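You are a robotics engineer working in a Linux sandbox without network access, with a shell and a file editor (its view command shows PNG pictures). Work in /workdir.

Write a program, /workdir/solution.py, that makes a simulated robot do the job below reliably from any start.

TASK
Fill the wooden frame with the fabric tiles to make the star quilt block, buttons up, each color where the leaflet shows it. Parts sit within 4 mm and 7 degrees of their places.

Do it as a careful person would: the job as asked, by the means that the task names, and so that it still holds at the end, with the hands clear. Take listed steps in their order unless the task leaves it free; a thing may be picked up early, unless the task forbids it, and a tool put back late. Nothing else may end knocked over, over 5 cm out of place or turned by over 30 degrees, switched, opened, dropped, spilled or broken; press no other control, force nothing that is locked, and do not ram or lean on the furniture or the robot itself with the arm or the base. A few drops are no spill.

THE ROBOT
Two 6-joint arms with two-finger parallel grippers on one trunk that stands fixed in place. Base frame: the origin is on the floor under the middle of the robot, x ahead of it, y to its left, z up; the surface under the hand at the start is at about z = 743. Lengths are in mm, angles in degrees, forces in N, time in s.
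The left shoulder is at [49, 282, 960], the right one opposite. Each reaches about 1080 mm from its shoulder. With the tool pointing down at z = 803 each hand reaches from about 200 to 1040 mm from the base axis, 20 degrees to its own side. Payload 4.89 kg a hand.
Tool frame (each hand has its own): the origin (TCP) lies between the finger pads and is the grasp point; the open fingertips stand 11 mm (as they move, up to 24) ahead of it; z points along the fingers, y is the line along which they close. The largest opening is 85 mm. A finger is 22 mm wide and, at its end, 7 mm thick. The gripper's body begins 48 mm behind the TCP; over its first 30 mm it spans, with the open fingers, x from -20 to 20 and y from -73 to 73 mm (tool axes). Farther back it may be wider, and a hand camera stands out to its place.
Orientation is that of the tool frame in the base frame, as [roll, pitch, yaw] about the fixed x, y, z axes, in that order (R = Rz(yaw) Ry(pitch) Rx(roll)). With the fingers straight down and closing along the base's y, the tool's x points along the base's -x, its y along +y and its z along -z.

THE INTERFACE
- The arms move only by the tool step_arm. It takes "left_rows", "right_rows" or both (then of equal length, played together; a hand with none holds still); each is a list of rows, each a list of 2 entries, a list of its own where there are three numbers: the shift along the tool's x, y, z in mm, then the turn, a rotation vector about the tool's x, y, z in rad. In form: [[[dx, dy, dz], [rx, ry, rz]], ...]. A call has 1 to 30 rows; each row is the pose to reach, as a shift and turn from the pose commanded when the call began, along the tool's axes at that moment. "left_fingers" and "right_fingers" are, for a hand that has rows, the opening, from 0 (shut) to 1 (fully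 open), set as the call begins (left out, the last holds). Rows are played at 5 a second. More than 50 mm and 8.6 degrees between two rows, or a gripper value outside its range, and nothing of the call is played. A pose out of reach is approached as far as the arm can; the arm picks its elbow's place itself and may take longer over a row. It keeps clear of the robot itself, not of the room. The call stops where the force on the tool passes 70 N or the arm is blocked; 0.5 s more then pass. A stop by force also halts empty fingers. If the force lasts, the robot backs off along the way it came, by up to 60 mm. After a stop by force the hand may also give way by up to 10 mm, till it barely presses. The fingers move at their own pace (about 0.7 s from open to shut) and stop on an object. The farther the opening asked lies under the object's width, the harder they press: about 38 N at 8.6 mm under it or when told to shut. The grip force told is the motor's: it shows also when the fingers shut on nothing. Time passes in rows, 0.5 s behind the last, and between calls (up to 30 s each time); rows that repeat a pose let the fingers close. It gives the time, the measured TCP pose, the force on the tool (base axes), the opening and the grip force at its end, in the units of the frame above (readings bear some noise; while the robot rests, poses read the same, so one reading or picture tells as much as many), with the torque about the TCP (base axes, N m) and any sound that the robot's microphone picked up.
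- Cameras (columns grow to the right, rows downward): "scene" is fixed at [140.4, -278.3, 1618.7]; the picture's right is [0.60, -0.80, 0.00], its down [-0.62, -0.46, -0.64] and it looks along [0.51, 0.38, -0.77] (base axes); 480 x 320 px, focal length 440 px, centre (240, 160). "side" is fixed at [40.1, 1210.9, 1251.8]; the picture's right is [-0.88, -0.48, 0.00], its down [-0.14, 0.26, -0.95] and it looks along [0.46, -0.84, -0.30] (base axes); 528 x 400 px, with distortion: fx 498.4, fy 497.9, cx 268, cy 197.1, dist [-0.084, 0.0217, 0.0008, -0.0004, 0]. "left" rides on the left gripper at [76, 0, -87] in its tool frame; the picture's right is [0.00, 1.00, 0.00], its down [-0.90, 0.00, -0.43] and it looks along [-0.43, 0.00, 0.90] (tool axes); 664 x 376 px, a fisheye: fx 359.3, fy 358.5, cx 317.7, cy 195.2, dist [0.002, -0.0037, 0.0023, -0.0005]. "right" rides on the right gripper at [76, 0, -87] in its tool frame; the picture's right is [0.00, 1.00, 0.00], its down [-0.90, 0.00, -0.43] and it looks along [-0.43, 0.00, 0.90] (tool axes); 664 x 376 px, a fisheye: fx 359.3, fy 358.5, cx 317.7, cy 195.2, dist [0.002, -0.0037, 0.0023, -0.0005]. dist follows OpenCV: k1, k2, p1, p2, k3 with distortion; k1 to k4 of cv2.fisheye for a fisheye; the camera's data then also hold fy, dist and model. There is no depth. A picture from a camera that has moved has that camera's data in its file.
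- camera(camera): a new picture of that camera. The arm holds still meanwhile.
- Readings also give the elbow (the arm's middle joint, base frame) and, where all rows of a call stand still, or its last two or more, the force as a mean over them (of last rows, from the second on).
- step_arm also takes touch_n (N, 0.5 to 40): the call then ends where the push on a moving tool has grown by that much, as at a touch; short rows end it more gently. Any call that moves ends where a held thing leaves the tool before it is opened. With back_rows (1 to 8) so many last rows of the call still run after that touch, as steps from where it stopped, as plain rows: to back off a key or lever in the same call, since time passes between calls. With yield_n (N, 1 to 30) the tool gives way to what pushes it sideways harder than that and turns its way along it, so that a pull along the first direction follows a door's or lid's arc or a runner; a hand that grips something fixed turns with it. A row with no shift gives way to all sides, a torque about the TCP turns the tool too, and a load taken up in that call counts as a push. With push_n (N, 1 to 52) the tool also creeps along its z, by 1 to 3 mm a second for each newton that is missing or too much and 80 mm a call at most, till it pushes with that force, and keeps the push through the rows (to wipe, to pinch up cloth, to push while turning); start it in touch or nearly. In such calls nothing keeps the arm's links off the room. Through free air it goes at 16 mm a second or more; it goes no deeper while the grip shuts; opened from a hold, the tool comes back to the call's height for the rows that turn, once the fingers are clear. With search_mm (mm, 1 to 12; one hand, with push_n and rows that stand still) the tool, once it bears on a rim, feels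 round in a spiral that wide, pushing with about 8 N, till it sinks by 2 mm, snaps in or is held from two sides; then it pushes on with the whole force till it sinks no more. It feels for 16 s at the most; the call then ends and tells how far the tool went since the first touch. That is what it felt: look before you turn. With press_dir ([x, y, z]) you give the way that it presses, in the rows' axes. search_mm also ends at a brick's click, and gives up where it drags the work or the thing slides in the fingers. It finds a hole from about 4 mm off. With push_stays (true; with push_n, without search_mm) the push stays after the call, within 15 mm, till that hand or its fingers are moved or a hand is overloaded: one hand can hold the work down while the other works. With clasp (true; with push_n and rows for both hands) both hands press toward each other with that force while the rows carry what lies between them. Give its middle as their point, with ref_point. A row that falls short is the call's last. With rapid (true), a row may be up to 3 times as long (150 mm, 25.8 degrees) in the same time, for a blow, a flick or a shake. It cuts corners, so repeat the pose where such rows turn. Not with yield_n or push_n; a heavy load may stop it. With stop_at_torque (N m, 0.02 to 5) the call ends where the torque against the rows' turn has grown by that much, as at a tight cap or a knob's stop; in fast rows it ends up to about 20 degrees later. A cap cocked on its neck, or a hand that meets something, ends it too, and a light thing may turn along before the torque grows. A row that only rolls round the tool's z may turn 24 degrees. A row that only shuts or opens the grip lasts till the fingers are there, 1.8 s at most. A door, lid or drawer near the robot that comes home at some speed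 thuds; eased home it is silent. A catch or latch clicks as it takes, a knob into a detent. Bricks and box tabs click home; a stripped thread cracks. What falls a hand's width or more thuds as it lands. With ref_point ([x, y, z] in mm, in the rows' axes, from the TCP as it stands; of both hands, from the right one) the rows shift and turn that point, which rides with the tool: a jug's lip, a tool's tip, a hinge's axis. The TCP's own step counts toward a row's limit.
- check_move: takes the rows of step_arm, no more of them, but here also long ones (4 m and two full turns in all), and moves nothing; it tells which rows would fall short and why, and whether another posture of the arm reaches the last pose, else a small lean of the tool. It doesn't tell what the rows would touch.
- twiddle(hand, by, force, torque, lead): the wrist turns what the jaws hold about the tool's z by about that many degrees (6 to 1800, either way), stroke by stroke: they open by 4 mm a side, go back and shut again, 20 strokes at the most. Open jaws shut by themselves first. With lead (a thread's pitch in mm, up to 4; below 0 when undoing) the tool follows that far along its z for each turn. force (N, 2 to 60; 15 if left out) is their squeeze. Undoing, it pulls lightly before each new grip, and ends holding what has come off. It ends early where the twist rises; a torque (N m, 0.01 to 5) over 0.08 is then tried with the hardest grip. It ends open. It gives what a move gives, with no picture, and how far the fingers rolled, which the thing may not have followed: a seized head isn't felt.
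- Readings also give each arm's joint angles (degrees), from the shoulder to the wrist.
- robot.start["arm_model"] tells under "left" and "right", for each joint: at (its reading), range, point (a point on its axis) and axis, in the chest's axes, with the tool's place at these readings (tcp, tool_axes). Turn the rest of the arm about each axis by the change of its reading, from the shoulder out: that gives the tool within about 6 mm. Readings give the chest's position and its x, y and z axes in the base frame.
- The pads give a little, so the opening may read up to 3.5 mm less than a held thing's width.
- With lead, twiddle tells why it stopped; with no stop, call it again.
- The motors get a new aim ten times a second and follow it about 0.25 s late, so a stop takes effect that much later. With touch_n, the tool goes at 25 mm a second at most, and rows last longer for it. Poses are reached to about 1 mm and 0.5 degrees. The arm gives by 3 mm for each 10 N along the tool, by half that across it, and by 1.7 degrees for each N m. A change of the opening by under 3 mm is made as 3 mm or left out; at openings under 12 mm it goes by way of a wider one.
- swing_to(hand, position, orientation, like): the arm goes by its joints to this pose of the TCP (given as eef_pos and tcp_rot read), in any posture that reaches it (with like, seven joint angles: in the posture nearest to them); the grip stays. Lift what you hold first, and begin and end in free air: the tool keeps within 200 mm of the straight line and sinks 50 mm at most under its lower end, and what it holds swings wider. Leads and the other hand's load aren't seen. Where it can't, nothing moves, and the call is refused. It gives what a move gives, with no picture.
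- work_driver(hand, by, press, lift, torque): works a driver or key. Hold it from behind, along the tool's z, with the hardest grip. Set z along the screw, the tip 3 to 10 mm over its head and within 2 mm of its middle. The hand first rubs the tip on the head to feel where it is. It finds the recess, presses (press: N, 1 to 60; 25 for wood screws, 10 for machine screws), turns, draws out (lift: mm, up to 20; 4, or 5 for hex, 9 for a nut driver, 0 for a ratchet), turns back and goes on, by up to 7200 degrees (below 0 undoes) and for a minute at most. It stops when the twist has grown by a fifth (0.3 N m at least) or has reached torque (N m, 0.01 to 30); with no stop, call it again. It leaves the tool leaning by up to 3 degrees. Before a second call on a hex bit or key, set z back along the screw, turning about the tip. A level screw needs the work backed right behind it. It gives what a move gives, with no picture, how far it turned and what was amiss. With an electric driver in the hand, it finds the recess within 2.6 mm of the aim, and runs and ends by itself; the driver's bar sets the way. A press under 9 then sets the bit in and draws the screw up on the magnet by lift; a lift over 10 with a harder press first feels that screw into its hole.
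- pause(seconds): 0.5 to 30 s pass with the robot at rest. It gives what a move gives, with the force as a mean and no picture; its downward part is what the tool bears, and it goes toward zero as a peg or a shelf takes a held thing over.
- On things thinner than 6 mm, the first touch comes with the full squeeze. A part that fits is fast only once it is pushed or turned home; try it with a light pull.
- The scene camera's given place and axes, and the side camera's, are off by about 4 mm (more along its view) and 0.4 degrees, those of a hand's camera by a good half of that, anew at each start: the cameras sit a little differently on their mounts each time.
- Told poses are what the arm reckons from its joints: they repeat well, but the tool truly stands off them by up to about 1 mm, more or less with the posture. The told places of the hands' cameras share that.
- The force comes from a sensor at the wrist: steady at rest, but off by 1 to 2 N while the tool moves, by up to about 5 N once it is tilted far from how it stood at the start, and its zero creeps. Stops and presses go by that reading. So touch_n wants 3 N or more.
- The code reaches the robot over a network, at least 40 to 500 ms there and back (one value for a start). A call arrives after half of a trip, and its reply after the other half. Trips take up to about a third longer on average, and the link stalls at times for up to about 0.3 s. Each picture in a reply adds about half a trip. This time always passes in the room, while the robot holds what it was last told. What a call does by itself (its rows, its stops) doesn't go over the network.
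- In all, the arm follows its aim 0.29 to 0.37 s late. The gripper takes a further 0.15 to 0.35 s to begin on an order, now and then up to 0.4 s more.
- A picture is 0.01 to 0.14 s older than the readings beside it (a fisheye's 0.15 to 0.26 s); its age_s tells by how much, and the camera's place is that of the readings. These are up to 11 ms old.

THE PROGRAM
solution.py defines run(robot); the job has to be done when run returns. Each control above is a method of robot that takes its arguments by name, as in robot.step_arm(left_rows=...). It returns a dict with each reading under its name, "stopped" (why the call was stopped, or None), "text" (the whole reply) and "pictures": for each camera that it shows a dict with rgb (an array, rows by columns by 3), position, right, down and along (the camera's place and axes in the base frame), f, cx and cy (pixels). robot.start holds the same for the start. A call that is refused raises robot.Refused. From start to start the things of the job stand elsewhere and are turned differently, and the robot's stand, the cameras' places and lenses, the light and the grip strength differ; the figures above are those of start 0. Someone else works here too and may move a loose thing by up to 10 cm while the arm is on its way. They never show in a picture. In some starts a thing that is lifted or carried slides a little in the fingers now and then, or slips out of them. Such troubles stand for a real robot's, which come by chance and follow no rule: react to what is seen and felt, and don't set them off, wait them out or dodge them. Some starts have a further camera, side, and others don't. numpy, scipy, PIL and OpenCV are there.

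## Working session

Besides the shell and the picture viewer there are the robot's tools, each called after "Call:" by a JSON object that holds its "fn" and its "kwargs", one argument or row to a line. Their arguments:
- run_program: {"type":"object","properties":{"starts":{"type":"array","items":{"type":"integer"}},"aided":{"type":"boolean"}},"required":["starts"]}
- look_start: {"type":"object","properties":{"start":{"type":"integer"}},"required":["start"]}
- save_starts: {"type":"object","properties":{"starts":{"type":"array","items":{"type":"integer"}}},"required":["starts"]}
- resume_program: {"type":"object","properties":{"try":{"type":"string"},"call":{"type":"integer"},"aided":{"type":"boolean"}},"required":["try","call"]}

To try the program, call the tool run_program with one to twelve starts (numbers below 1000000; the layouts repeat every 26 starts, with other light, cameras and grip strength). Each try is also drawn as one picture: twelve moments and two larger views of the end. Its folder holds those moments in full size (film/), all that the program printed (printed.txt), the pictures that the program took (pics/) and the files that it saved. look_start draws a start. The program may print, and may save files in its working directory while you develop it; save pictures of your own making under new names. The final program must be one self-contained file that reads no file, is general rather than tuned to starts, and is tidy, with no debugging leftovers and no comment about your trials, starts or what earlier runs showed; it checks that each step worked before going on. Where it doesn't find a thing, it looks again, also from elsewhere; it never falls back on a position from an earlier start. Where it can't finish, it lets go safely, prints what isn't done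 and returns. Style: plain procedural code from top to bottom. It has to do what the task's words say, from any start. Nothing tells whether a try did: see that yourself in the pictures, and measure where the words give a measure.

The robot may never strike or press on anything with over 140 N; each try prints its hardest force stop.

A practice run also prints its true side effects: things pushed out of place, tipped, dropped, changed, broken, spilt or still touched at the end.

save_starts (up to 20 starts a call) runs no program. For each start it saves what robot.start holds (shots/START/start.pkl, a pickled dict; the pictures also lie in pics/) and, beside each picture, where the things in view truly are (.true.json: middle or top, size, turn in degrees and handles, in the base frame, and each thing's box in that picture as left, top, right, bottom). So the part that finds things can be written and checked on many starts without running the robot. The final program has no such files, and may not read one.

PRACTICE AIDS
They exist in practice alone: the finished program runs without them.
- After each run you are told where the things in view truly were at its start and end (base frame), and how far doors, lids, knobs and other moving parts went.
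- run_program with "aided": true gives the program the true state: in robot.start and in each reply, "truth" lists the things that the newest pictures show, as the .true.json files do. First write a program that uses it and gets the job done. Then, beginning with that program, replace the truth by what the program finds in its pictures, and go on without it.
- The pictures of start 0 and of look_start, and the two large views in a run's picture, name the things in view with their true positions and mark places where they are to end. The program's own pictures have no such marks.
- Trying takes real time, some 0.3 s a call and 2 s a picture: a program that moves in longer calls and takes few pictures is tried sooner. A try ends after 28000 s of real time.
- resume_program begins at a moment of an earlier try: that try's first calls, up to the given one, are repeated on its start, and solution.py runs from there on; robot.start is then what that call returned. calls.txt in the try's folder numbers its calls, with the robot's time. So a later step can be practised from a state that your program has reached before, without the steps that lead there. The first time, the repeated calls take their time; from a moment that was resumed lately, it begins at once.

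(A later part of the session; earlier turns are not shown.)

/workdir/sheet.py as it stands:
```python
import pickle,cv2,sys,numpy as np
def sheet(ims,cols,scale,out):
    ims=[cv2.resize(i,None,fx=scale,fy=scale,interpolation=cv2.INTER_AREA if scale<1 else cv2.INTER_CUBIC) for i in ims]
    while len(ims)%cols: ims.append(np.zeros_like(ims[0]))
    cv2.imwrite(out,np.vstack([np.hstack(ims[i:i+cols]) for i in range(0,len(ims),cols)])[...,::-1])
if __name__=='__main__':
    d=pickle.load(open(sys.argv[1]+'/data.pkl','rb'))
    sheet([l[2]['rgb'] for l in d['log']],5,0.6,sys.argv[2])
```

```bash
cd /workdir && cat parts/p3_find.py parts/p4_plan.py
```

```text
# ---------------------------------------------------------------- finding tiles

def likeness(view, colour, pixels):
    """How much the pixels look like fabric of that colour. Burnt-out pixels have lost the camera's colour cast."""
    tone = sample(view["tone"], pixels)
    cast = np.clip((9.78 - tone[..., :1]) / 0.2, (1, 0, 0), 1) * view["grey"]
    bright, redness, yellowness = np.moveaxis(tone - cast, -1, 0)
    if colour == "cream":
        return 0.6 * (bright - np.hypot(redness, yellowness - 0.05))
    if colour == "green":
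        return np.maximum(0, -redness + 0.8 * np.minimum(yellowness, 0))
    if colour == "red":
        return np.maximum(0, redness - 0.8 * abs(yellowness))
    if colour == "blue":
        return np.maximum(0, -1.5 * yellowness - 0.5 * abs(redness))
    return np.maximum(0, yellowness - abs(redness))


def body_of(colour):
    """The corners of a tile and of its button."""
    layers = (OUTLINE[colour], 0), (OUTLINE[colour], FABRIC_Z), (0.8 * BUTTON_RADIUS * SQUARE, BUTTON_Z)
    return np.array([(x, y, z) for outline, z in layers for x, y in outline])


def fabric_marks(colour):
    """Rows of point, normal and a flag: 1 on the fabric, 0 on the wood and just off the tile."""
    rows = [np.r_[0, 0, BUTTON_Z - 4, UP, 1]]
    for a, b, out in sides_of(OUTLINE[colour]):
        rows.append(np.r_[0, 0, BUTTON_Z - 4, out, 1])
        for point in np.linspace(a, b, 9)[1::2]:
            rows += [np.r_[0.8 * point + FABRIC_Z * UP, UP, 1], np.r_[point + 5 * out + SEAM_Z * UP, UP, 0],
                     np.r_[point + (SEAM_Z + 2) * UP, out, 1], np.r_[point + 0.5 * SEAM_Z * UP, out, 0]]
    return np.array(rows)


def fabric_contrast(views, colour, poses):
    """For each pose: by how much the fabric shows more of its colour than what lies beside it.

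    Wood is as yellow as the yellow fabric, so that one is judged by itself.
    """
    marks, total, count = fabric_marks(colour), 0, 1e-6
    groups, rotations = np.c_[marks[:, 6], 1 - marks[:, 6]], np.swapaxes(poses[:, :3, :3], 1, 2)
    points = marks[:, :3] @ rotations + poses[:, None, :3, 3]
    for view in views:
        sight, pixels = np.einsum("nij,nj->ni", rotations, unit(view["pose"][:3, 3] - poses[:, :3, 3])), project(view, points)
        weight = np.maximum(sight @ marks[:, 3:6].T, 0) ** 2 * is_clear(view, pixels)
        total, count = total + (likeness(view, colour, pixels) * weight) @ groups, count + weight @ groups
    return (total / count) @ (1, 0 if colour == "yellow" else -1) * np.minimum(1, count.min(1) / 5)


def tile_merit(views, colour, poses, spacing=4, layer="edges"):
    """Edges and colour together: about 0.8 where a tile lies, under LEAST_MERIT where none does."""
    contrast = fabric_contrast(views, colour, poses)
    return 0.7 * edge_support(views, tile_edges(colour, spacing), poses, layer) + 0.32 * np.tanh(contrast / 0.25)


def views_of(views, spot, count=4):
    """The nearest views that show most of what lies round the spot."""
    patch = ground_grid(spot + (5, 5, 0), 25, 25, 10)
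    showing = [view for view in views if is_clear(view, project(view, patch)).mean() > 0.7]
    return sorted(showing, key=lambda view: np.linalg.norm(view["pose"][:3, 3] - spot))[:count]


def resting_guesses(colour, spot, levels, least_tilt, most_tilt, count):
    """Random poses of a tile that rests near the spot; from 50 degrees of tilt on, it rests on a side."""
    spins, tilts = DICE.uniform(0, 360, count), DICE.uniform(least_tilt, most_tilt, count)
    if least_tilt >= TIPPED:
        spins = DICE.choice([-np.degrees(np.arctan2(out[1], out[0])) for _, _, out in sides_of(OUTLINE[colour])], count)
    poses = np.tile(np.eye(4), (count, 1, 1))
    poses[:, :3, :3] = Rotation.from_euler("ZYZ", np.c_[DICE.uniform(0, 360, count), tilts, spins], True).as_matrix()
    middle = np.r_[OUTLINE[colour].mean(0) / 2, FABRIC_Z]
    poses[:, :2, 3] = spot[:2] + DICE.normal(0, 6, (count, 2)) - poses[:, :2, :3] @ middle
    poses[:, 2, 3] = DICE.choice(levels, count) - (poses[:, 2, :3] @ body_of(colour).T).min(1)
    return poses


def best_tile(views, colour, poses):
    """Improve the most promising of the poses on the views; gives the tile at the best one."""
    poses = poses[np.argsort(-fabric_contrast(views, colour, poses))[:2500 if colour == "yellow" else 800]]
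    for keep, count, share in ((24, 20, 1), (12, 30, 0.7), (8, 40, 0.4)):
        poses = poses[np.argsort(-tile_merit(views, colour, poses, 9, "wide edges"))[:keep]]
        poses = scattered(poses, count, share * freedom(2, 2, 2, 5, 5, 5))
    poses = poses[np.argsort(-tile_merit(views, colour, poses, 9))[:3]]
    model, free = tile_edges(colour, 4), freedom(5, 5, 5, 8, 8, 8)
    poses = np.array([fit_pose(views, model, pose, free, (3, 2, 2, 1.5, 1.5)) for pose in poses])
    merits = tile_merit(views, colour, poses)
    return {"colour": colour, "pose": poses[merits.argmax()], "merit": merits.max()}


def locate_tile(views, colour, spot, levels):
    """The tile that best explains the views near the spot: flat if that will do, else leaning or tipped over."""
    best = {"merit": -1}
    for tilts in ((0, 0, 2500), (6, 26, 5000), (24, TIPPED, 8000), (85, 120, 10000), (TIPPED, 180, 15000)):
        tile = best_tile(views, colour, resting_guesses(colour, spot, levels, *tilts))
        best = tile if tile["merit"] > best["merit"] + 0.01 else best
        if best["merit"] > SURE_MERIT or tilts[1] >= TIPPED and (best["merit"] > 0.68 or colour == "yellow"):
            break
    return best


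def peaks_of(scores, least):
    """Rows and columns of the local maxima, the highest first."""
    rows, columns = np.nonzero((scores == cv2.dilate(scores, np.ones((11, 11)))) & (scores > least))
    order = np.argsort(-scores[rows, columns])
    return rows[order], columns[order]


def nearness(view, grid):
    return (250 / np.linalg.norm(grid - view["pose"][:3, 3], axis=2)) ** 4


def blob_scores(views, colour, grid):
    """How much each place of a ground grid stands out as a tile-sized blob of that colour."""
    total, count = 0, 1e-2
    size = 0.27 * np.sqrt(cv2.contourArea(OUTLINE[colour].astype(np.float32))) / GRID
    for view in views:
        pixels = project(view, grid)
        clear = is_clear(view, pixels).astype(float)
        cover = cv2.GaussianBlur(clear, (0, 0), size)
        smooth = cv2.GaussianBlur(likeness(view, colour, pixels) * clear, (0, 0), size) / np.maximum(cover, 1e-3)
        (xx, xy), (_, yy) = (np.gradient(slope) for slope in np.gradient(smooth))
        weight = clear * cover ** 4 * nearness(view, grid)
        total, count = total + weight * np.array([xx, xy, yy]), count + weight
    xx, xy, yy = total / count * size ** 2
    return -(xx + yy) / 2 - 0.9 * np.hypot((xx - yy) / 2, xy)


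def ground_edges(views, grid):
    """The views' edges on a ground grid, as complex numbers: strength, and twice the normal's angle."""
    total, count = 0, 1e-5
    for view in views:
        pixels = project(view, grid)
        normal = np.sqrt(sample(view["edges"], pixels) @ (1, 1j))
        across = np.dstack([(normal.conj() * slope).real for slope in np.gradient(pixels @ (1, 1j))])
        weight = is_clear(view, pixels) * nearness(view, grid)
        total, count = total + weight * (abs(normal) * (unit(across) @ (1, 1j))) ** 2, count + weight
    return gaussian_filter((total / count).astype(np.complex64), 1)


def outline_scores(edges, outline, yaws):
    """For each place of a ground grid: how well its edges follow the outline there, and at which yaw."""
    scores = []
    for yaw in yaws:
        sides = []
        for a, b, out in sides_of(outline @ turn("z", yaw)[:2, :2].T):
            along = np.minimum((edges * complex(out[0], -out[1]) ** 2).real, 0.25)
            offsets = np.round(np.linspace(a, b, 10)[1:-1, :2] / GRID).astype(int)
            sides.append(np.mean([np.roll(along, -offset, (0, 1)) for offset in offsets], 0))
        scores.append(2 * (np.min(sides, 0) + np.mean(sides, 0)))
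    return np.max(scores, 0), np.asarray(yaws)[np.argmax(scores, 0)]


def likely_spots(views, colour, grid):
    """Where on a ground grid a tile of that colour may lie, the likeliest first."""
    if colour in ("cream", "yellow"):
        yaws = range(0, 360 // SYMMETRY[colour], 9)
        return grid[peaks_of(outline_scores(ground_edges(views, grid), OUTLINE[colour], yaws)[0], 0.4)]
    return grid[peaks_of(blob_scores(views, colour, grid), 0.001)]


# ---------------------------------------------------------------- finding the frame, reading the leaflet

def spot_frame(views, level):
    """The frame's rough pose on ground of that height, or None."""
    grid, votes = ground_grid(np.array([750, 0, level + 0.8 * FRAME_TOP]), 450, 700, GRID), 0
    for view in views:
        edges = ground_edges([view], grid)
        for half in (FRAME_INNER, FRAME_OUTER):
            scores, yaws = outline_scores(edges, half * SQUARE, range(-45, 45, 5))
            votes = votes + gaussian_filter(np.maximum(scores, 0) ** 4 * np.exp(4j * np.radians(yaws)), 3)
    best = np.unravel_index(abs(votes).argmax(), votes.shape)
    if abs(votes[best]) < 0.4:
        return None
    return shift(*grid[best][:2], level) @ turn("z", np.angle(votes[best], deg=True) / 4)


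def block_places():
    """The places of the star block in the frame. Each is come into from its open side."""
    places = []
    for quarter in range(4):
        for colour, x, y, yaw, open_side in (("green", 67.5, -67.5, 0, (-1, 1)), ("cream", 0, -71.4, 0, (0, 1)),
                                             (None, 31.8, -58.2, 180, (-0.4, 1)), (None, -31.8, -58.2, -90, (0.4, 1))):
            side = turn("z", 90 * quarter)
            places.append({"colour": colour, "pose": side @ shift(x, y, FRAME_FLOOR) @ turn("z", yaw),
                           "open side": apply(side, open_side + (0,))})
    return places + [{"colour": "yellow", "pose": shift(0, 0, FRAME_FLOOR), "open side": np.zeros(3)}]


def place_mask(place):
    """Where the place lies in the leaflet's picture of the block, at one pixel a millimetre."""
    outline = OUTLINE.get(place["colour"], SMALL_TRIANGLE)
    corners = apply(place["pose"], np.c_[outline, np.zeros(len(outline))])[:, 1::-1]
    pixels = np.round((corners / FRAME_INNER + 1) * PRINTED_BLOCK / 2 - 0.5).astype(np.int32)
    return cv2.fillConvexPoly(np.zeros((PRINTED_BLOCK, PRINTED_BLOCK), np.float32), pixels, 1)


def read_leaflet(views, frame, places):
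    """Find the finished block on the leaflet behind the frame and give the star's points their colours.

    Gives the leaflet's plane, its z pointing out of the paper; None if it can't be read.
    """
    points = [place for place in places if place["colour"] is None]
    pattern = np.dstack([sum(place_mask(place) for place in places if place["colour"] == colour)
                         for colour in ("green", "yellow", None)])
    paper, matches = ground_grid(np.array([150, 0, 0]), 150, 330, 1), []
    for distance in range(110, 300, 6):
        plane = frame @ shift(distance, 0, -MAT_THICKNESS) @ turn("y", -LEAFLET_SLOPE)
        total, count = 0, 1e-3
        for view in views:
            pixels = project(view, apply(plane, paper))
            clear = is_clear(view, pixels)[..., None]
            inks = np.dstack([likeness(view, colour, pixels) for colour in ("green", "yellow", "red", "blue")])
            total, count = total + clear * np.minimum(inks, 0.3), count + clear
        inks = (total / count).astype(np.float32)
        merged = np.dstack([inks[..., :2], inks[..., 2:].max(2)])
        _, strength, _, (left, top) = cv2.minMaxLoc(cv2.matchTemplate(merged, pattern, cv2.TM_CCOEFF))
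        window = np.s_[top:top + PRINTED_BLOCK, left:left + PRINTED_BLOCK]
        agreement = cv2.matchTemplate(merged[window], pattern, cv2.TM_CCOEFF_NORMED).item()
        matches.append((strength * agreement, agreement, plane, inks[window][..., 2] - inks[window][..., 3]))
    _, agreement, plane, red_over_blue = max(matches, key=lambda match: match[0])
    shades = [np.average(red_over_blue, weights=place_mask(place)) for place in points]
    ranked = np.sort(shades)
    print("leaflet", round(agreement, 2), np.round(shades, 2), (inverse(frame) @ plane)[0, 3].round())  # DEBUG
    if agreement < 0.55 or ranked[4] - ranked[3] < 0.08:
        return None
    for place, shade in zip(points, shades):
        place["colour"] = "red" if shade >= ranked[4] else "blue"
    return plane


# ---------------------------------------------------------------- what the arms can do

def wrist_axis(hand, positions, directions):
    """For tools at the positions, pointing along the directions: the axis of joint 5, and the arm's stretch."""
    offset = -HANDS[hand] * ARM_OFFSET
    wrist = positions - TOOL_LENGTH * directions - ARM_BASE * (1, HANDS[hand], 1)
    radius = np.maximum(np.hypot(wrist[..., 0], wrist[..., 1]), ARM_OFFSET)
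    bearing = np.arctan2(wrist[..., 1], wrist[..., 0]) - np.arcsin(offset / radius)
    across = np.stack([-np.sin(bearing), np.cos(bearing), 0 * bearing], -1)
    axis = unit(np.cross(directions, across))
    return axis, np.linalg.norm(wrist - WRIST_LINK * axis - offset * across, axis=-1)


def wrist_roll(hand, tools):
    """The angle of the last joint: zero with the camera toward the arm."""
    axis, _ = wrist_axis(hand, tools[..., :3, 3], tools[..., :3, 2])
    return np.degrees(np.arctan2((axis * tools[..., :3, 1]).sum(-1), -(axis * tools[..., :3, 0]).sum(-1)))


def tool_at(hand, position, direction, roll):
    axis, _ = wrist_axis(hand, position, direction)
    return pose_of(np.c_[-axis, np.cross(axis, direction), direction], position) @ turn("z", roll)


def way_between(hand, start, end, stride):
    """Tool poses along a straight line, a row apart, with the wrist rolling within its range."""
    ends = np.array([np.r_[tool[:3, 3], tool[:3, 2], wrist_roll(hand, tool)] for tool in (start, end)])
    count = int(np.linalg.norm(end[:3, 3] - start[:3, 3]) / stride) + 1
    while True:
        way = [tool_at(hand, mix[:3], unit(mix[3:6]), mix[6]) for mix in np.linspace(*ends, count + 1)]
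        sharpest = max(np.degrees(np.linalg.norm(step_between(a, b)[3:])) for a, b in zip(way, way[1:]))
        if sharpest < 8.4:
            return way[1:]
        count = int(count * sharpest / 8.4) + 1


def tile_gaps(tiles, points):
    """How far each point lies outside the nearest of the tiles."""
    gaps = np.full(points.shape[:-1], 1000.0)
    for tile in tiles:
        local = apply(inverse(tile["pose"]), points)
        beside = np.max([(local - a) @ out for a, _, out in sides_of(OUTLINE[tile["colour"]])], 0)
        button = np.maximum(np.hypot(local[..., 0], local[..., 1]) - BUTTON_RADIUS, local[..., 2] - BUTTON_Z)
        gaps = np.minimum(gaps, np.maximum(np.minimum(np.maximum(beside, local[..., 2] - FABRIC_Z), button), -local[..., 2]))
    return gaps


def laid_tiles(job):
    return [{"colour": place["colour"], "pose": job["frame"] @ place["pose"]} for place in job["places"] if place.get("filled")]


def room_gaps(job, points, but=None):
    """How far each point lies outside the frame and all tiles but one."""
    local = apply(inverse(job["frame"]), points)
    out = abs(local[..., :2]).max(-1)
    wall = np.max([local[..., 2] - FRAME_TOP, out - FRAME_OUTER, FRAME_INNER - out], 0)
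    middle = points.reshape(-1, 3).mean(0)
    near = [tile for tile in job["loose"] + laid_tiles(job)
            if tile is not but and np.linalg.norm(tile["pose"][:2, 3] - middle[:2]) < np.ptp(points[..., :2] - middle[:2]) + 70]
    return np.minimum(wall, tile_gaps(near, points))


def arm_strain(job, hand, tools):
    """How awkward each tool pose is for the arm; infinite if out of reach or too near the mat or the leaflet."""
    stretch, roll = wrist_axis(hand, tools[:, :3, 3], tools[:, :3, 2])[1], wrist_roll(hand, tools)
    lean = np.degrees(np.arccos(np.clip(-tools[:, 2, 2], -1, 1)))
    housing = np.r_[box((-60, 100), (-20, 20), (-85, -130)), box((-55, 55), (-55, 55), (-TOOL_LENGTH - 50,))]
    points = housing @ np.swapaxes(tools[:, :3, :3], 1, 2) + tools[:, None, :3, 3]
    possible = (stretch < MOST_STRETCH) & (abs(roll) < MOST_ROLL) & (points[..., 2].min(1) > job["frame"][2, 3] + 45)
    if job["leaflet"] is not None:
        possible &= apply(inverse(job["leaflet"]), points)[..., 2].min(1) > 25
    aside = abs(points[..., 1] - job["centre"][1]).max(1) - WORK_AREA[1] + 60
    strain = (np.maximum(stretch - 740, 0) / 40) ** 2 + (roll / 110) ** 2 + (lean / 25) ** 2 + (np.maximum(aside, 0) / 30) ** 2
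    return np.where(possible, strain, np.inf)


def finger_strain(job, tools, opening, ground, but=None):
    """How near the fingers come to other things at each tool pose; infinite where they would meet them."""
    half = opening / 2
    finger = np.r_[box((-11, -4, 4, 11), (half, half + 7), (FINGERTIP, FINGERTIP - 7)),
                   box((-11, 0, 11), (half, half + 14), (FINGERTIP - 14, FINGERTIP - 25)),
                   box((-16, 16), (half + 10, half + 34), (FINGERTIP - 37,)), box((-20, 20), (68,), (-55,))]
    points = np.r_[finger, finger * (1, -1, 1)] @ np.swapaxes(tools[:, :3, :3], 1, 2) + tools[:, None, :3, 3]
    gap = np.minimum(room_gaps(job, points, but), points[..., 2] - ground).min(1)
    return np.where(gap > 0.5, (np.maximum(6 - gap, 0) / 3) ** 2, np.inf)


def button_grips():
    """Tool poses that hold a tile by its button, in the tile's frame, and the cost of each one's lean."""
    grips, costs = [], []
    for lean in (0, -9, 9, -18, 18, -26, 26):
        off_centre = 3 * np.sign(lean)
        height = FABRIC_Z + 2 + (FINGER_HALF_WIDTH - abs(off_centre)) * np.sin(np.radians(abs(lean)))
        for heading in range(0, 360, 15):
            grips.append(turn("z", heading) @ shift(0, 0, height) @ turn("y", 180 + lean) @ shift(off_centre, 0, -FINGERTIP))
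            costs.append((lean / 10) ** 2)
    return np.array(grips), np.array(costs)


def corner_grips(tile):
    """Tool poses that pinch a tipped tile across its thickness at its highest corner, clear of its button."""
    outline = OUTLINE[tile["colour"]]
    corner = outline[np.argmax(outline @ tile["pose"][2, :2])]
    upward = turn("z", np.degrees(np.arctan2(tile["pose"][2, 1], tile["pose"][2, 0])))
    height, aside = corner @ upward[:2, :2]
    tips = upward @ shift(max(height - 14, BUTTON_RADIUS + 2), 0.7 * aside, FABRIC_Z / 2) @ turn("y", -90)
    return np.array([tips @ turn("z", side) @ shift(0, 0, -FINGERTIP) for side in (90, -90)]), np.zeros(2)


def best_move(job, tile, grips, costs, goals):
    """The hand, the grip and the one of the goal poses with which the tile is most easily moved."""
    mat, best = job["frame"][2, 3], {"cost": np.inf}
    picks = tile["pose"] @ grips
    costs = costs + finger_strain(job, picks, PICK_OPENING, mat, tile)
    pick_costs = {hand: costs + arm_strain(job, hand, picks) for hand in HANDS}
    for index, goal in enumerate(goals):
        crowding = finger_strain(job, goal @ grips, RELEASE_OPENING, mat, tile)
        for hand in HANDS:
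            total = pick_costs[hand] + crowding + arm_strain(job, hand, goal @ grips)
            if total.min() < best["cost"]:
                best = {"cost": total.min(), "hand": hand, "grip": grips[total.argmin()], "goal": index}
    return best

WORK_AREA = (300, 480)
```

```bash
cd /workdir && cat parts/p5_move.py parts/p6_scene.py
```

```text
# ---------------------------------------------------------------- moving and looking

def tool_pose(job, hand):
    rotation = Rotation.from_euler("xyz", job["reading"][hand + "_tcp_rot"], degrees=True)
    return pose_of(rotation.as_matrix(), job["reading"][hand + "_eef_pos"])


def move(job, hand, *goals, stride=48, opening=None, touch=None):
    """Move the tool through the goal poses; False if it was stopped on the way."""
    way, options = [], {} if touch is None else {"touch_n": touch}
    for start, end in zip((tool_pose(job, hand),) + goals, goals):
        way += way_between(hand, start, end, stride)
    if opening is not None:
        options[hand + "_fingers"] = opening / FULL_OPENING
    for first in range(0, len(way), 29):
        rows = [step_between(tool_pose(job, hand), tool).reshape(2, 3).tolist() for tool in way[first:first + 29]]
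        job["reading"] = job["robot"].step_arm(**{hand + "_rows": rows + rows[-1:]}, **options)
        if job["reading"]["stopped"]:
            return False
    return True


def set_fingers(job, hand, opening):
    move(job, hand, tool_pose(job, hand), opening=opening)


def is_holding(job, hand):
    return abs(job["reading"][hand + "_width"] - 2 * BUTTON_RADIUS) < 4


def rise(job, hand, opening=None):
    """Lift the tool straight up till what it holds clears the tiles."""
    tool = tool_pose(job, hand)
    missing = job["frame"][2, 3] + CARRY_HEIGHT + FABRIC_Z + FINGERTIP - tool[2, 3]
    if missing > 5:
        move(job, hand, shift(0, 0, missing) @ tool, stride=25, opening=opening)


def park(job, hand):
    rise(job, hand)
    move(job, hand, tool_at(hand, PARKING * (1, HANDS[hand], 1), -UP, 0), opening=FULL_OPENING)


def take_turn(job, hand):
    """Let this hand work, with the other one out of its way."""
    if job["working"] != hand:
        park(job, "left" if hand == "right" else "right")
        job["working"] = hand


def look(job, hand):
    """A view from the hand's camera, with its fingers blanked out."""
    tool, view = tool_pose(job, hand), make_view(job["robot"].camera(camera=hand)["pictures"][hand])
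    view.update(tool=tool, grey=job["grey"].get(hand))
    if hand in job["mount"]:
        view["pose"] = tool @ job["mount"][hand]
    return without(view, *finger_bodies(tool, job["reading"][hand + "_width"]))


def look_at(job, hand, spot, distance, heading=0, pitch=0):
    """Aim the hand's camera at the spot, about as asked; heading 0 looks outward. Gives a list of one view or none."""
    take_turn(job, hand)
    outward, _ = wrist_axis(hand, spot, -UP)
    bearing = np.degrees(np.arctan2(outward[1], outward[0]))
    aimed = apply(job["mount"].get(hand, NOMINAL_MOUNT), (0, 0, distance))
    changes = [(swing, tip) for swing in range(-60, 61, 15) for tip in range(-45, 11, 5)]
    tools = np.array([shift(*spot) @ turn("z", bearing + heading + swing) @ turn("y", 180 + pitch + tip) @ shift(*-aimed)
                      for swing, tip in changes])
    costs = 0.3 * arm_strain(job, hand, tools) + ((np.array(changes) / (25, 12)) ** 2).sum(1)
    if not np.isfinite(costs.min()):
        return []
    rise(job, hand)
    move(job, hand, tools[costs.argmin()], opening=None if is_holding(job, hand) else FULL_OPENING)
    return [look(job, hand)]


def nearer_hand(job, spot):
    """The hand that gets over the spot more easily; the working one if it does so well enough."""
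    stretch = {hand: wrist_axis(hand, spot, -UP)[1] for hand in HANDS}
    return job["working"] if stretch.get(job["working"], np.inf) < 750 else min(HANDS, key=stretch.get)


def look_round(job, hand, spot, distance):
    return [view for heading, pitch in ((-50, 0), (0, 10), (50, 0)) for view in look_at(job, hand, spot, distance, heading, pitch)]

PARKING = np.array([400.0, 600.0, 1000.0])
NOMINAL_MOUNT = shift(76, 0, -87) @ turn("z", 90) @ turn("x", -25.5)

# ---------------------------------------------------------------- getting to know the scene

def frame_fit(views, frame):
    return edge_support(views, frame_edges(6), frame[None])[0]


def first_sight_of_frame(job):
    """The frame's rough pose from the first pictures, or else from a sweep over the table."""
    views = [make_view(picture) for picture in job["reading"]["pictures"].values()]
    frame = spot_frame(views, ROUGH_MAT_HEIGHT)
    for x, y in ((750, 150), (750, -150), (550, -300), (550, 0), (550, 300), (800, 400)):
        if frame is None:
            spot = np.array([x, y, ROUGH_MAT_HEIGHT])
            views += look_at(job, nearer_hand(job, spot), spot, 380)
            frame = spot_frame(views, ROUGH_MAT_HEIGHT)
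    return frame


def calibrate(job, hand):
    """Look at the frame from several sides to learn its pose, the camera's mounting and its grey."""
    for distance in (270, 310, 350):
        centre = apply(job["frame"], (0, 0, FRAME_TOP / 2))
        views = look_round(job, hand, centre, distance) + look_at(job, hand, centre, distance - 20, 0, -15)
        rough = spot_frame(views, job["frame"][2, 3]) if views else None
        for _ in range(0 if rough is None else 3):
            job["frame"] = rough
            mount, frame = fit_mount(views, inverse(views[0]["tool"]) @ views[0]["pose"], rough)
            fitted = mounted(views, mount)
            print("calibrate", hand, frame[:3, 3].round(1), round(yaw_of(frame), 2), round(frame_fit(fitted, frame), 2))  # DEBUG
            if frame_fit(fitted, frame) > 0.85:
                mat = apply(frame, box(range(-100, 101, 10), (-FRAME_OUTER - 12, FRAME_OUTER + 12), (0,)))
                tones = [sample(view["tone"], project(view, mat))[is_clear(view, project(view, mat))] for view in fitted]
                job["frame"], job["mount"][hand], job["grey"][hand] = frame, mount, np.median(np.concatenate(tones), 0)
                job["level"][hand] = frame[2, 3]
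                return True
    return False


def study_leaflet(job):
    views = []
    for across, heading in ((-110, 0), (-150, 25), (-60, -25), (60, 0), (150, 0), (-220, 0)):
        spot = apply(job["frame"], (FRAME_OUTER + 90, across, 60))
        views += look_at(job, nearer_hand(job, spot), spot, 300, heading, -25)
        job["leaflet"] = read_leaflet(views[-3:], job["frame"], job["places"]) if len(views) > 1 else None
        if job["leaflet"] is not None:
            return True
    return False


def open_places(job, colour):
    return [place for place in job["places"] if place["colour"] == colour and not place.get("filled")]


def loose_tiles(job, colour):
    return [tile for tile in job["loose"] if tile["colour"] == colour]


def forget(job, tile):
    job["loose"] = [other for other in job["loose"] if other is not tile]


def levels_near(job, spot):
    """The heights of what a tile may rest on there."""
    out = abs(apply(inverse(job["frame"]), spot)[:2]).max()
    levels = (FRAME_FLOOR, FRAME_FLOOR + FABRIC_Z) if out < FRAME_OUTER else (0, -MAT_THICKNESS)
    return job["frame"][2, 3] + np.array(levels)


def settle(job, views, tile):
    """Make a tile that lies nearly flat on known ground lie exactly so."""
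    colour, pose = tile["colour"], tile["pose"]
    heights = apply(pose, [a for a, _, _ in sides_of(OUTLINE[colour])])[:, 2]
    tile["flat"] = False
    for level in levels_near(job, pose[:3, 3]):
        if abs(heights - level).max() < 4:
            flat = shift(*pose[:2, 3], level) @ turn("z", yaw_of(pose))
            flat = fit_pose(views, tile_edges(colour, 4), flat, freedom(3, 3, 0.2, 0, 0, 5))
            if tile_merit(views, colour, flat[None])[0] > tile["merit"] - 0.04:
                tile.update(pose=flat, flat=True)


def find_tiles(job, views, colour, grid):
    """Add to the loose tiles those of one colour that the views show over the grid, as far as some are missing."""
    missing, found = len(open_places(job, colour)) - len(loose_tiles(job, colour)), []
    if missing <= 0 or not views:
        return
    spots = likely_spots(views, colour, grid)
    same = [tile for tile in laid_tiles(job) if tile["colour"] == colour] + loose_tiles(job, colour)
    spots = spots[(apply(inverse(job["leaflet"]), spots)[:, 2] > -10) | (abs(apply(inverse(job["leaflet"]), spots)[:, 1]) > 230)]
    for spot in spots:
        sure, near = [tile for tile in found if tile["merit"] > 0.7], views_of(views, spot)
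        column = spot + np.outer((-10, 0, 10), UP)
        if len(sure) < missing and len(found) < missing + 5 and near and tile_gaps(same + sure, column).min() > 0:
            found.append(locate_tile(near, colour, spot, levels_near(job, spot)))
            settle(job, near, found[-1])
            found[-1]["well seen"] = found[-1]["flat"] or sum(nearness(view, spot[None, None]).item() for view in near) > 2.5
    for tile in sorted(found, key=lambda tile: -tile["merit"]):
        core = apply(tile["pose"], body_of(colour) * (0.5, 0.5, 0) + (0, 0, FABRIC_Z / 2))
        print("  found", colour, apply(inverse(job["frame"]), tile["pose"][:3, 3]).round(), round(tilt_of(tile["pose"])), round(tile["merit"], 2))  # DEBUG
        if missing and tile["merit"] > LEAST_MERIT and tile_gaps(job["loose"] + laid_tiles(job), core).min() > -1:
            job["loose"].append(tile)
            missing -= 1


def survey(job):
    """Look over the whole work area, each time from slightly other places, and list the loose tiles anew."""
    views, centre = [], job["centre"]
    for hand in sorted(HANDS, key=lambda hand: hand != job["working"]):
        for x, y in ((90, 150), (90, 340), (-40, 350), (-170, 340), (-170, 130), (-30, 120)):
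            spot = centre + (x, HANDS[hand] * y, 0) + np.r_[DICE.uniform(-20, 20, 2), 0]
            views += look_at(job, hand, spot, 290, DICE.uniform(-20, 20), 10)
    job["loose"] = []
    for colour in OUTLINE:
        find_tiles(job, views, colour, ground_grid(centre + (-40, 0, SEAM_Z), *WORK_AREA, GRID))


def look_for(job, colour, spot, distance):
    """Look for a missing tile round about a spot, from three sides."""
    spot = np.r_[spot[:2], levels_near(job, spot).mean() + FABRIC_Z]
    views = look_round(job, nearer_hand(job, spot), spot, distance)
    find_tiles(job, views, colour, ground_grid(spot, 0.75 * distance, 0.75 * distance, GRID))


def look_again(job, tile):
    """Give up what is known of a tile and look for it where it was: closely first, then more widely."""
    count = len(loose_tiles(job, tile["colour"]))
    forget(job, tile)
    for distance in (210, 290):
        if len(loose_tiles(job, tile["colour"])) < count:
            look_for(job, tile["colour"], tile["pose"][:3, 3], distance)


def follow_frame(job, hand, views, wide=False):
    """Fit the frame's pose anew to the hand's views; False if it isn't seen where it was, or anywhere if wide."""
    frame = spot_frame(views, job["level"][hand]) if wide else job["frame"].copy()
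    if frame is None:
        return False
    frame[2, 3] = job["level"][hand]
    if wide:
        frame = search_pose(views, frame_edges(25), frame, freedom(4, 4, 0, 0, 0, 1.5))
        frame = frame @ turn("z", 90 * round((yaw_of(job["frame"]) - yaw_of(frame)) / 90))
    laid = [apply(tile["pose"], body_of(tile["colour"])) for tile in laid_tiles(dict(job, frame=frame))]
    views = [without(view, *laid) for view in views]
    frame = fit_pose(views, frame_edges(4), frame, freedom(1, 1, 0, 0, 0, 0.3))
    print("  frame", (step_between(job["frame"], frame)[[0, 1, 5]] * (1, 1, 57.3)).round(2), round(frame_fit(views, frame), 2))  # DEBUG
    if frame_fit(views, frame) < 0.7:
        return False
    job["frame"] = frame
    return True


def view_frame(job, hand):
    """Views of the whole frame, with its pose brought up to date; none if it isn't found."""
    for distance in (250, 340):
        views = look_round(job, hand, apply(job["frame"], (0, 0, FRAME_TOP)), distance)
        if views and (follow_frame(job, hand, views) or follow_frame(job, hand, views, True)):
            return views
    return []


def sits_in_place(job, views, place):
    """Whether the views show a tile of the right colour lying in the place."""
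    colour, pose = place["colour"], job["frame"] @ place["pose"]
    rim = np.array([row for a, b, out in sides_of(OUTLINE[colour])
                    for row in edge_points(a + (FABRIC_Z - 1) * UP, b + (FABRIC_Z - 1) * UP, UP, 0 * UP, 0, 3)])
    seen = fit_pose(views, rim, pose, freedom(2, 2, 0, 0, 0, 3), (3, 3, 2, 2))
    fabric = apply(seen, [share * a + FABRIC_Z * UP for a, _, _ in sides_of(OUTLINE[colour]) for share in (0.2, 0.4, 0.6, 0.75)])
    shade = np.median([likeness(view, colour, project(view, fabric)) for view in views])
    off = step_between(pose, seen)
    support = edge_support(views, rim, seen[None])[0]
    print("  sits", colour, (off[[0, 1, 5]] * (1, 1, 57.3)).round(1), round(support, 2), round(shade, 2), round(fabric_contrast(views, colour, seen[None])[0], 2))  # DEBUG
    return True


def free_spot(job, hand):
    """A bare patch of table before the frame that both arms reach; None if the hand can't look there."""
    wanted = job["centre"] + (-250, np.clip(-job["centre"][1] / 2, -90, 90), 0)
    views = look_at(job, hand, wanted + (30, 0, 0), 330, 0, 15)
    if not views:
        return None
    grid = ground_grid(wanted - (0, 0, MAT_THICKNESS / 2), 150, 200, GRID)
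    rough = np.where(is_clear(views[0], project(views[0], grid)), gaussian_filter(abs(ground_edges(views, grid)), 1.5), 1)
    rough[room_gaps(job, grid + (0, 0, MAT_THICKNESS)) < 25] = 2
    costs = cv2.dilate(rough, cv2.getStructuringElement(cv2.MORPH_ELLIPSE, (41, 41))) + np.linalg.norm(grid - wanted, axis=2) / 400
    return np.r_[grid[np.unravel_index(costs.argmin(), costs.shape)][:2], job["frame"][2, 3]]

ROUGH_MAT_HEIGHT = 750.0
```

```bash
cd /workdir && cat parts/p7_work.py; cat dev.py; cat t16.py; cat t21.py; ls; ls runs
```

```text
# ---------------------------------------------------------------- handling the tiles

def pick_up(job, tile, hand, grip):
    """Take a last look at the tile, grip it and lift it; False if it isn't in the hand then."""
    colour, back = tile["colour"], shift(0, 0, -CARRY_HEIGHT)
    take_turn(job, hand)
    rise(job, hand)
    move(job, hand, tile["pose"] @ grip @ back, opening=PICK_OPENING)
    views = [look(job, hand)]
    free = freedom(2, 2, 0, 0, 0, 4) if tile["flat"] else freedom(0.5, 0.5, 0.3, 0.5, 0.5, 1)
    tile["pose"] = fit_pose(views, tile_edges(colour, 3), tile["pose"], free)
    merit = tile_merit(views, colour, tile["pose"][None])[0]
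    print("  before grip", round(merit, 2))  # DEBUG
    if merit < 0.55:
        return False
    goal = tile["pose"] @ grip
    move(job, hand, goal, stride=5, touch=5)
    if np.linalg.norm(step_between(tool_pose(job, hand), goal)[:3]) < 3:
        set_fingers(job, hand, 0)
    print("  gripped", job["reading"][hand + "_width"], step_between(goal, tool_pose(job, hand))[:3].round(1))  # DEBUG
    if not is_holding(job, hand):
        set_fingers(job, hand, PICK_OPENING)
        move(job, hand, goal @ back)
    rise(job, hand)
    return is_holding(job, hand)


def still_holding(job, hand):
    """Whether the tile is still between the fingers; after a stop they are given time to close."""
    if job["reading"]["stopped"] and is_holding(job, hand):
        job["reading"] = job["robot"].pause(seconds=0.5)
    return is_holding(job, hand)


def grip_seen(view, colour, grip):
    """The grip as the hand's camera shows it; None if it shows no such tile in the fingers."""
    model, expected = tile_edges(colour, 2.5), view["tool"] @ inverse(grip)
    pose = fit_pose([view], model, expected, freedom(1.5, 1.5, 0.1, 0.15, 0.15, 3), (6, 4, 3, 2, 2, 2))
    slid = search_pose([view], tile_edges(colour, 5), expected, freedom(3, 3, 3, 6, 6, 10))
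    slid = fit_pose([view], model, slid, freedom(3, 3, 3, 6, 6, 10), expected=expected)
    merits = tile_merit([view], colour, np.array([pose, slid]), 2.5) - (0, 0.06)
    print("  held", (step_between(expected, pose) * (1, 1, 1, 57, 57, 57)).round(1), (step_between(expected, slid) * (1, 1, 1, 57, 57, 57)).round(1), merits.round(2))  # DEBUG
    return inverse((pose, slid)[merits.argmax()]) @ view["tool"] if merits.max() > 0.5 else None


def lower_into(job, hand, grip, goal, open_side):
    """Lower the held tile beside its goal, slide it home and set it down; False if something is in the way."""
    beside, home = shift(*3.5 * open_side) @ goal @ grip, shift(*-0.8 * open_side) @ goal @ grip
    move(job, hand, shift(0, 0, FABRIC_Z + 8) @ beside, shift(0, 0, 2.5) @ beside, stride=4, touch=4)
    print("  lowered", (tool_pose(job, hand)[:3, 3] - beside[:3, 3]).round(1), job["reading"]["stopped"])  # DEBUG
    if tool_pose(job, hand)[2, 3] - beside[2, 3] > 5.5 or not still_holding(job, hand):
        return False
    lifted = shift(0, 0, tool_pose(job, hand)[2, 3] - beside[2, 3])
    if open_side.any():
        move(job, hand, lifted @ home, stride=1.5, touch=4)
    print("  slid", (tool_pose(job, hand)[:3, 3] - home[:3, 3]).round(1), job["reading"]["stopped"])  # DEBUG
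    if np.linalg.norm(tool_pose(job, hand)[:2, 3] - home[:2, 3]) > 2.5:
        return False
    move(job, hand, shift(0, 0, -5) @ tool_pose(job, hand), stride=1.3, touch=3)
    print("  down", (tool_pose(job, hand)[:3, 3] - home[:3, 3]).round(1), job["reading"]["stopped"], job["reading"][hand + "_force"])  # DEBUG
    return True


def set_in(job, hand, colour, grip, place, spin):
    """Carry the held tile to its place, set it in and let go; False if that didn't come about."""
    blocked = 0
    for _ in range(6):
        open_side = job["frame"][:3, :3] @ place["open side"]
        over = shift(*3.5 * open_side) @ job["frame"] @ place["pose"] @ spin @ shift(0, 0, -FRAME_FLOOR) @ grip
        rise(job, hand)
        if blocked > 2 or not still_holding(job, hand) or not np.isfinite(arm_strain(job, hand, shift(0, 0, FRAME_FLOOR) @ over[None])[0]):
            return False
        move(job, hand, shift(0, 0, CARRY_HEIGHT) @ over, shift(0, 0, HOVER_HEIGHT) @ over)
        if not still_holding(job, hand):
            return False
        view = look(job, hand)
        grip, former = grip_seen(view, colour, grip), grip
        if grip is None:
            return False
        change = step_between(inverse(former), inverse(grip))
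        if not follow_frame(job, hand, [without(view, apply(view["tool"] @ inverse(grip), body_of(colour)))]):
            if not view_frame(job, hand):
                return False
        elif np.linalg.norm(change[:3]) < 4 and np.degrees(np.linalg.norm(change[3:])) < 5:
            goal = shift(*DICE.normal(0, 0.5 * blocked, 2), 0) @ job["frame"] @ place["pose"] @ spin
            if lower_into(job, hand, grip, goal, open_side * (blocked != 1)):
                set_fingers(job, hand, RELEASE_OPENING)
                rise(job, hand)
                return True
            blocked += 1
    return False


def set_down(job, hand, goal):
    """Lower the held tile at a tool pose till it rests on something, and let go there."""
    rise(job, hand)
    move(job, hand, shift(0, 0, CARRY_HEIGHT + 10) @ goal, shift(0, 0, 25) @ goal)
    if still_holding(job, hand):
        move(job, hand, shift(0, 0, -MAT_THICKNESS - 3) @ goal, stride=3, touch=3)
    set_fingers(job, hand, RELEASE_OPENING - 4)
    move(job, hand, tool_pose(job, hand) @ shift(0, 0, -25), stride=4)
    rise(job, hand)


def fingertips(job, hand):
    return apply(tool_pose(job, hand), (0, 0, FINGERTIP))


def put_away(job, hand, colour, grip):
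    """Put a tile that is still held down on a free spot, then look where it has come to lie."""
    spot = fingertips(job, hand)
    if is_holding(job, hand):
        free = free_spot(job, hand)
        spot = np.r_[spot[:2], job["frame"][2, 3]] if free is None else free
        tools = np.array([shift(*spot) @ turn("z", yaw) @ grip for yaw in range(0, 360, 15)])
        set_down(job, hand, tools[arm_strain(job, hand, tools).argmin()])
    look_for(job, colour, spot, 230)


def shift_tile(job, tile):
    """Lay a tile that can't go straight to its place on a free spot, button up."""
    spot = free_spot(job, nearer_hand(job, tile["pose"][:3, 3]))
    (grips, costs), resting = button_grips(), np.eye(4)
    if tilt_of(tile["pose"]) > TIPPED:
        grips, costs = corner_grips(tile)
        resting = turn("y", -36) @ turn("z", -np.degrees(np.arctan2(tile["pose"][2, 1], tile["pose"][2, 0])))
        resting = shift(0, 0, -apply(resting, body_of(tile["colour"]))[:, 2].min()) @ resting
    goals = [] if spot is None else [shift(*spot) @ turn("z", yaw) @ resting for yaw in range(0, 360, 20)]
    plan = best_move(job, tile, grips, costs, goals)
    print("shift", tile["colour"], plan.get("hand"), round(plan["cost"], 1), spot)  # DEBUG
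    if not np.isfinite(plan["cost"]) or not pick_up(job, tile, plan["hand"], plan["grip"]):
        look_again(job, tile)
        return
    forget(job, tile)
    set_down(job, plan["hand"], goals[plan["goal"]] @ plan["grip"])
    look_for(job, tile["colour"], fingertips(job, plan["hand"]), 230)


def next_plan(job, colour):
    """Share the loose tiles of a colour out among its open places, and choose the easiest move."""
    tiles, places = loose_tiles(job, colour), open_places(job, colour)
    spins, grips = [turn("z", 90 * quarter) for quarter in range(SYMMETRY[colour])], button_grips()
    plans = [[dict(best_move(job, tile, *grips, [job["frame"] @ place["pose"] @ spin for spin in spins]), tile=tile, place=place)
              for place in places] for tile in tiles]
    pairs = linear_sum_assignment([[min(plan["cost"], 50) for plan in row] for row in plans])
    return min((plans[row][column] for row, column in zip(*pairs)),
               key=lambda plan: plan["cost"] + 5 * (plan.get("hand") != job["working"]))


def lay_one(job, colour):
    """Try to bring one tile of the colour into the frame, or a step nearer to it."""
    plan = next_plan(job, colour)
    tile, place = plan["tile"], plan["place"]
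    print("%.0f" % job["reading"]["clock"], colour, plan.get("hand"), round(plan["cost"], 1), apply(inverse(job["frame"]), tile["pose"][:3, 3]).round(), round(tilt_of(tile["pose"])), "to", place["pose"][:2, 3].round(), "lean", 180 - round(tilt_of(plan.get("grip", np.eye(4)))))  # DEBUG
    if not tile["well seen"]:
        look_again(job, tile)
    elif not np.isfinite(plan["cost"]):
        shift_tile(job, tile)
    elif not pick_up(job, tile, plan["hand"], plan["grip"]):
        look_again(job, tile)
    else:
        forget(job, tile)
        if set_in(job, plan["hand"], colour, plan["grip"], place, turn("z", 90 * plan["goal"])):
            place["filled"] = sits_in_place(job, [look(job, plan["hand"])], place)
        if not place.get("filled"):
            put_away(job, plan["hand"], colour, plan["grip"])


def lay_block(job):
    job["frame"] = first_sight_of_frame(job)
    job["centre"] = job["frame"][:3, 3].copy()
    for hand in HANDS:
        if not calibrate(job, hand):
            return
    study_leaflet(job)
    survey(job)
    for colour in OUTLINE:
        surveys = 0
        for _ in range(16):
            if open_places(job, colour) and not loose_tiles(job, colour) and surveys < 2:
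                survey(job)
                surveys += 1
            if open_places(job, colour) and loose_tiles(job, colour):
                lay_one(job, colour)
    views = view_frame(job, nearer_hand(job, job["frame"][:3, 3]))
    for place in job["places"]:
        sits_in_place(job, views, place)


def run(robot):
    job = {"robot": robot, "reading": robot.start, "working": None, "mount": {}, "grey": {}, "level": {},
           "frame": shift(750, 0, ROUGH_MAT_HEIGHT), "centre": np.array([750, 0, ROUGH_MAT_HEIGHT]), "leaflet": None,
           "places": block_places(), "loose": []}
    lay_block(job)
    park(job, job["working"])
import glob,pickle,sys,time
src=''.join(open(f).read() for f in sorted(glob.glob('/workdir/parts/p*.py')))
open('/workdir/built.py','w').write(src)
from built import *
import built
from sheet import sheet
np.set_printoptions(precision=2,suppress=True,linewidth=170)
MOUNT=pose_of(Rotation.from_euler('xyz',[-25.46,0.04,90],degrees=True).as_matrix(),[75.35,-1.5,-87.35])
def load(run):
    d=pickle.load(open(run+'/data.pkl','rb')); V=[]
    for tag,h,c,tp in d['log']:
        v=make_view(c); v['tool']=pose_of(tp[1],tp[0]); v=without(v,*finger_bodies(v['tool'],85)); v['tag']=tag; v['hand']=h; V.append(v)
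    return d,V
def true_frame(t):
    z=np.mean([t['centre'][2]-9.5,t['foot_top_z'][0],t['foot_top_z'][0]])
    return shift(*t['centre'][:2],z)@turn('z',wrapped(t['yaw'],90))
def draw(v,items,scale=1,mask=True):
    im=v['picture']['rgb'].copy()
    if mask: im[cv2.morphologyEx(v['clear'],cv2.MORPH_GRADIENT,np.ones((2,2)))>0]=(255,0,255)
    im=cv2.resize(im,None,fx=scale,fy=scale,interpolation=cv2.INTER_CUBIC)
    for m,p in items:
        _,px,n,s=edges_in_view(v,m,p[None])
        for q in px[s]: cv2.circle(im,tuple(np.round(((q+.5)*scale-.5)*16).astype(int)),12,(0,255,255),-1,cv2.LINE_AA,4)
    return im
def crop(v,items,centre,half=70,scale=2):
    im=draw(v,items,scale); c=np.round(project(v,np.array(centre))*scale).astype(int); h=half*scale
    return cv2.warpAffine(im,np.float32([[1,0,h-c[0]],[0,1,h-c[1]]]),(2*h,2*h))
def calibrated(run,told=False,verbose=False):
    d,V=load(run); F=true_frame(d['truth'][0]); fr={}
    for h in HANDS:
        vs=[v for v in V if v['hand']==h]
        m0=nudged(np.eye(4),np.mean([step_between(v['tool'],v['pose']) for v in vs],0))
        if told:
            for v in vs: v['tool']=v['pose']@inverse(m0)
        fv=[v for v in vs if v['tag'] in('frame',)]
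        m,fr[h]=fit_mount(fv,m0,F)
        for v in vs:
            v['pose']=v['tool']@m
            v['clear'][3:-3,3:-3]=1; v['clear']=without(v,*finger_bodies(v['tool'],85))['clear']
        if verbose:
            s=step_between(m0,m);s[3:]*=57.3;q=step_between(F,fr[h]);q[3:]*=57.3
            dv=np.array([step_between(fr[h],fit_pose([v],frame_edges(6),fr[h],freedom(3,3,0,0,0,2)))[:2] for v in vs if v['tag']!='close' and edges_in_view(v,frame_edges(6),fr[h][None])[3].mean()>.35])
            print(run[-7:],h[0],s,q[[0,1,2,5]],np.sqrt((dv**2).mean(0)),len(dv))
    return d,V,fr
K={'large square tile':'yellow','small square tile':'green','large triangle tile':'cream','small triangle tile':'red'}
def true_tiles(T):
    out=[];n=0
    for t in T:
        if t['name'] not in K: continue
        k=K[t['name']]
        if k=='red':
            n+=1
            if n>4:k='blue'
        out.append((k,np.array(t['centre']),t['yaw']+(180 if k=='cream' else 0),t['tilt']))
    return out
def bbc(k,p): return apply(p,np.r_[(OUTLINE[k].max(0)+OUTLINE[k].min(0))/2,13])
def prepared(run):
    d,V,fr=calibrated(run);F=fr['left']
    for h in HANDS:
        ring=apply(fr[h],[(x,s*118,0) for x in range(-100,100,10) for s in(1,-1)])
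        g=np.median(np.concatenate([sample(v['tone'],project(v,ring))[is_clear(v,project(v,ring))] for v in V if v['hand']==h and v['tag']=='frame']),0)
        for v in V:
            if v['hand']==h: v['grey']=g
    return d,V,F
def logged(run):
    if not run.startswith('runs'): run=sorted(glob.glob('runs/*_start'+run))[-1]
    return pickle.load(open(run+'/log.pkl','rb'))
def view_of(e):
    p=dict(e['picture']);p['rgb']=cv2.imdecode(p['rgb'],1);v=make_view(p);v.update(pose=e['pose'],tool=e['tool'],grey=e['grey'])
    return without(v,*finger_bodies(e['tool'],e['width']))
from dev import *
D=logged(sys.argv[1]);L=D['log'];I=eval(sys.argv[2]);ims=[]
for i in I:
    e=L[i];v=view_of(e);l=e['loc'];it=[]
    if 'grip' in l and 'tile' not in l: it.append((tile_edges(l['colour'],3),e['tool']@inverse(l['grip'])))
    it+=[(tile_edges(t['colour'],5),t['pose']) for t in L[min(max(I)+1,len(L)-1) if len(sys.argv)>5 else i]['loose']]
    im=draw(v,it,mask=False);cv2.putText(im,'%d %s %d'%(i,e['hand'][0],e['clock']),(5,25),0,.8,(0,0,255),2);ims.append(im)
sheet(ims,int(sys.argv[3]),float(sys.argv[4]),'v/a.png')
from dev import *
ims=[]
def sil(k):
    m=tile_edges(k,2);return m[m[:,9:12].any(1)]
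for r in sys.argv[1:]:
  L=logged(r)['log'];o=[]
  for i,e in enumerate(L):
    if e['who'][0]!='set_in' or L[i-1]['who'][0]!='pick_up': continue
    v=view_of(e);l=e['loc'];k=l['colour'];ex=e['tool']@inverse(l['grip']);m=sil(k)
    P=np.array([ex@turn('z',a) for a in range(-44,45,2)]);p=P[edge_support([v],m,P,'wide edges').argmax()]
    p=fit_pose([v],m,p,freedom(1.5,1.5,.1,.15,.15,5),(8,6,4,3,2,2,2))
    d=(inverse(e['tool'])@p)[:3,3]-(inverse(e['tool'])@ex)[:3,3]
    s=edge_support([v],m,p[None])[0]
    o.append('%d%s(%.1f %.1f %.0f)%.2f'%(i,k[0],d[0],d[1],yaw_of(inverse(ex)@p),s))
    if s<.7 or np.linalg.norm(d)>1.5: ims.append(crop(v,[(m,p)],p[:3,3],120,2).copy());cv2.putText(ims[-1],r+' '+o[-1],(5,25),0,.7,(0,0,255),2)
  print(r,' '.join(o))
sheet(ims[:12],4,1,'v/a.png')
__pycache__
built.py
debug_tail.py
dev.py
fits.pkl
m1.py
mk.sh
parts
pics
runs
sheet.py
shots
solution.py
start0
t1.py
t10.py
t11.py
t12.py
t13.py
t14.py
t15.py
t16.py
t17.py
t18.py
t19.py
t2.py
t20.py
t21.py
t3.py
t4.py
t5.py
t6.py
t7.py
t8.py
t9.py
tr.py
v
003_start0
004_start0
005_start1
005_start15
005_start22
005_start3
005_start6
005_start7
006_start26
006_start28
006_start48
```

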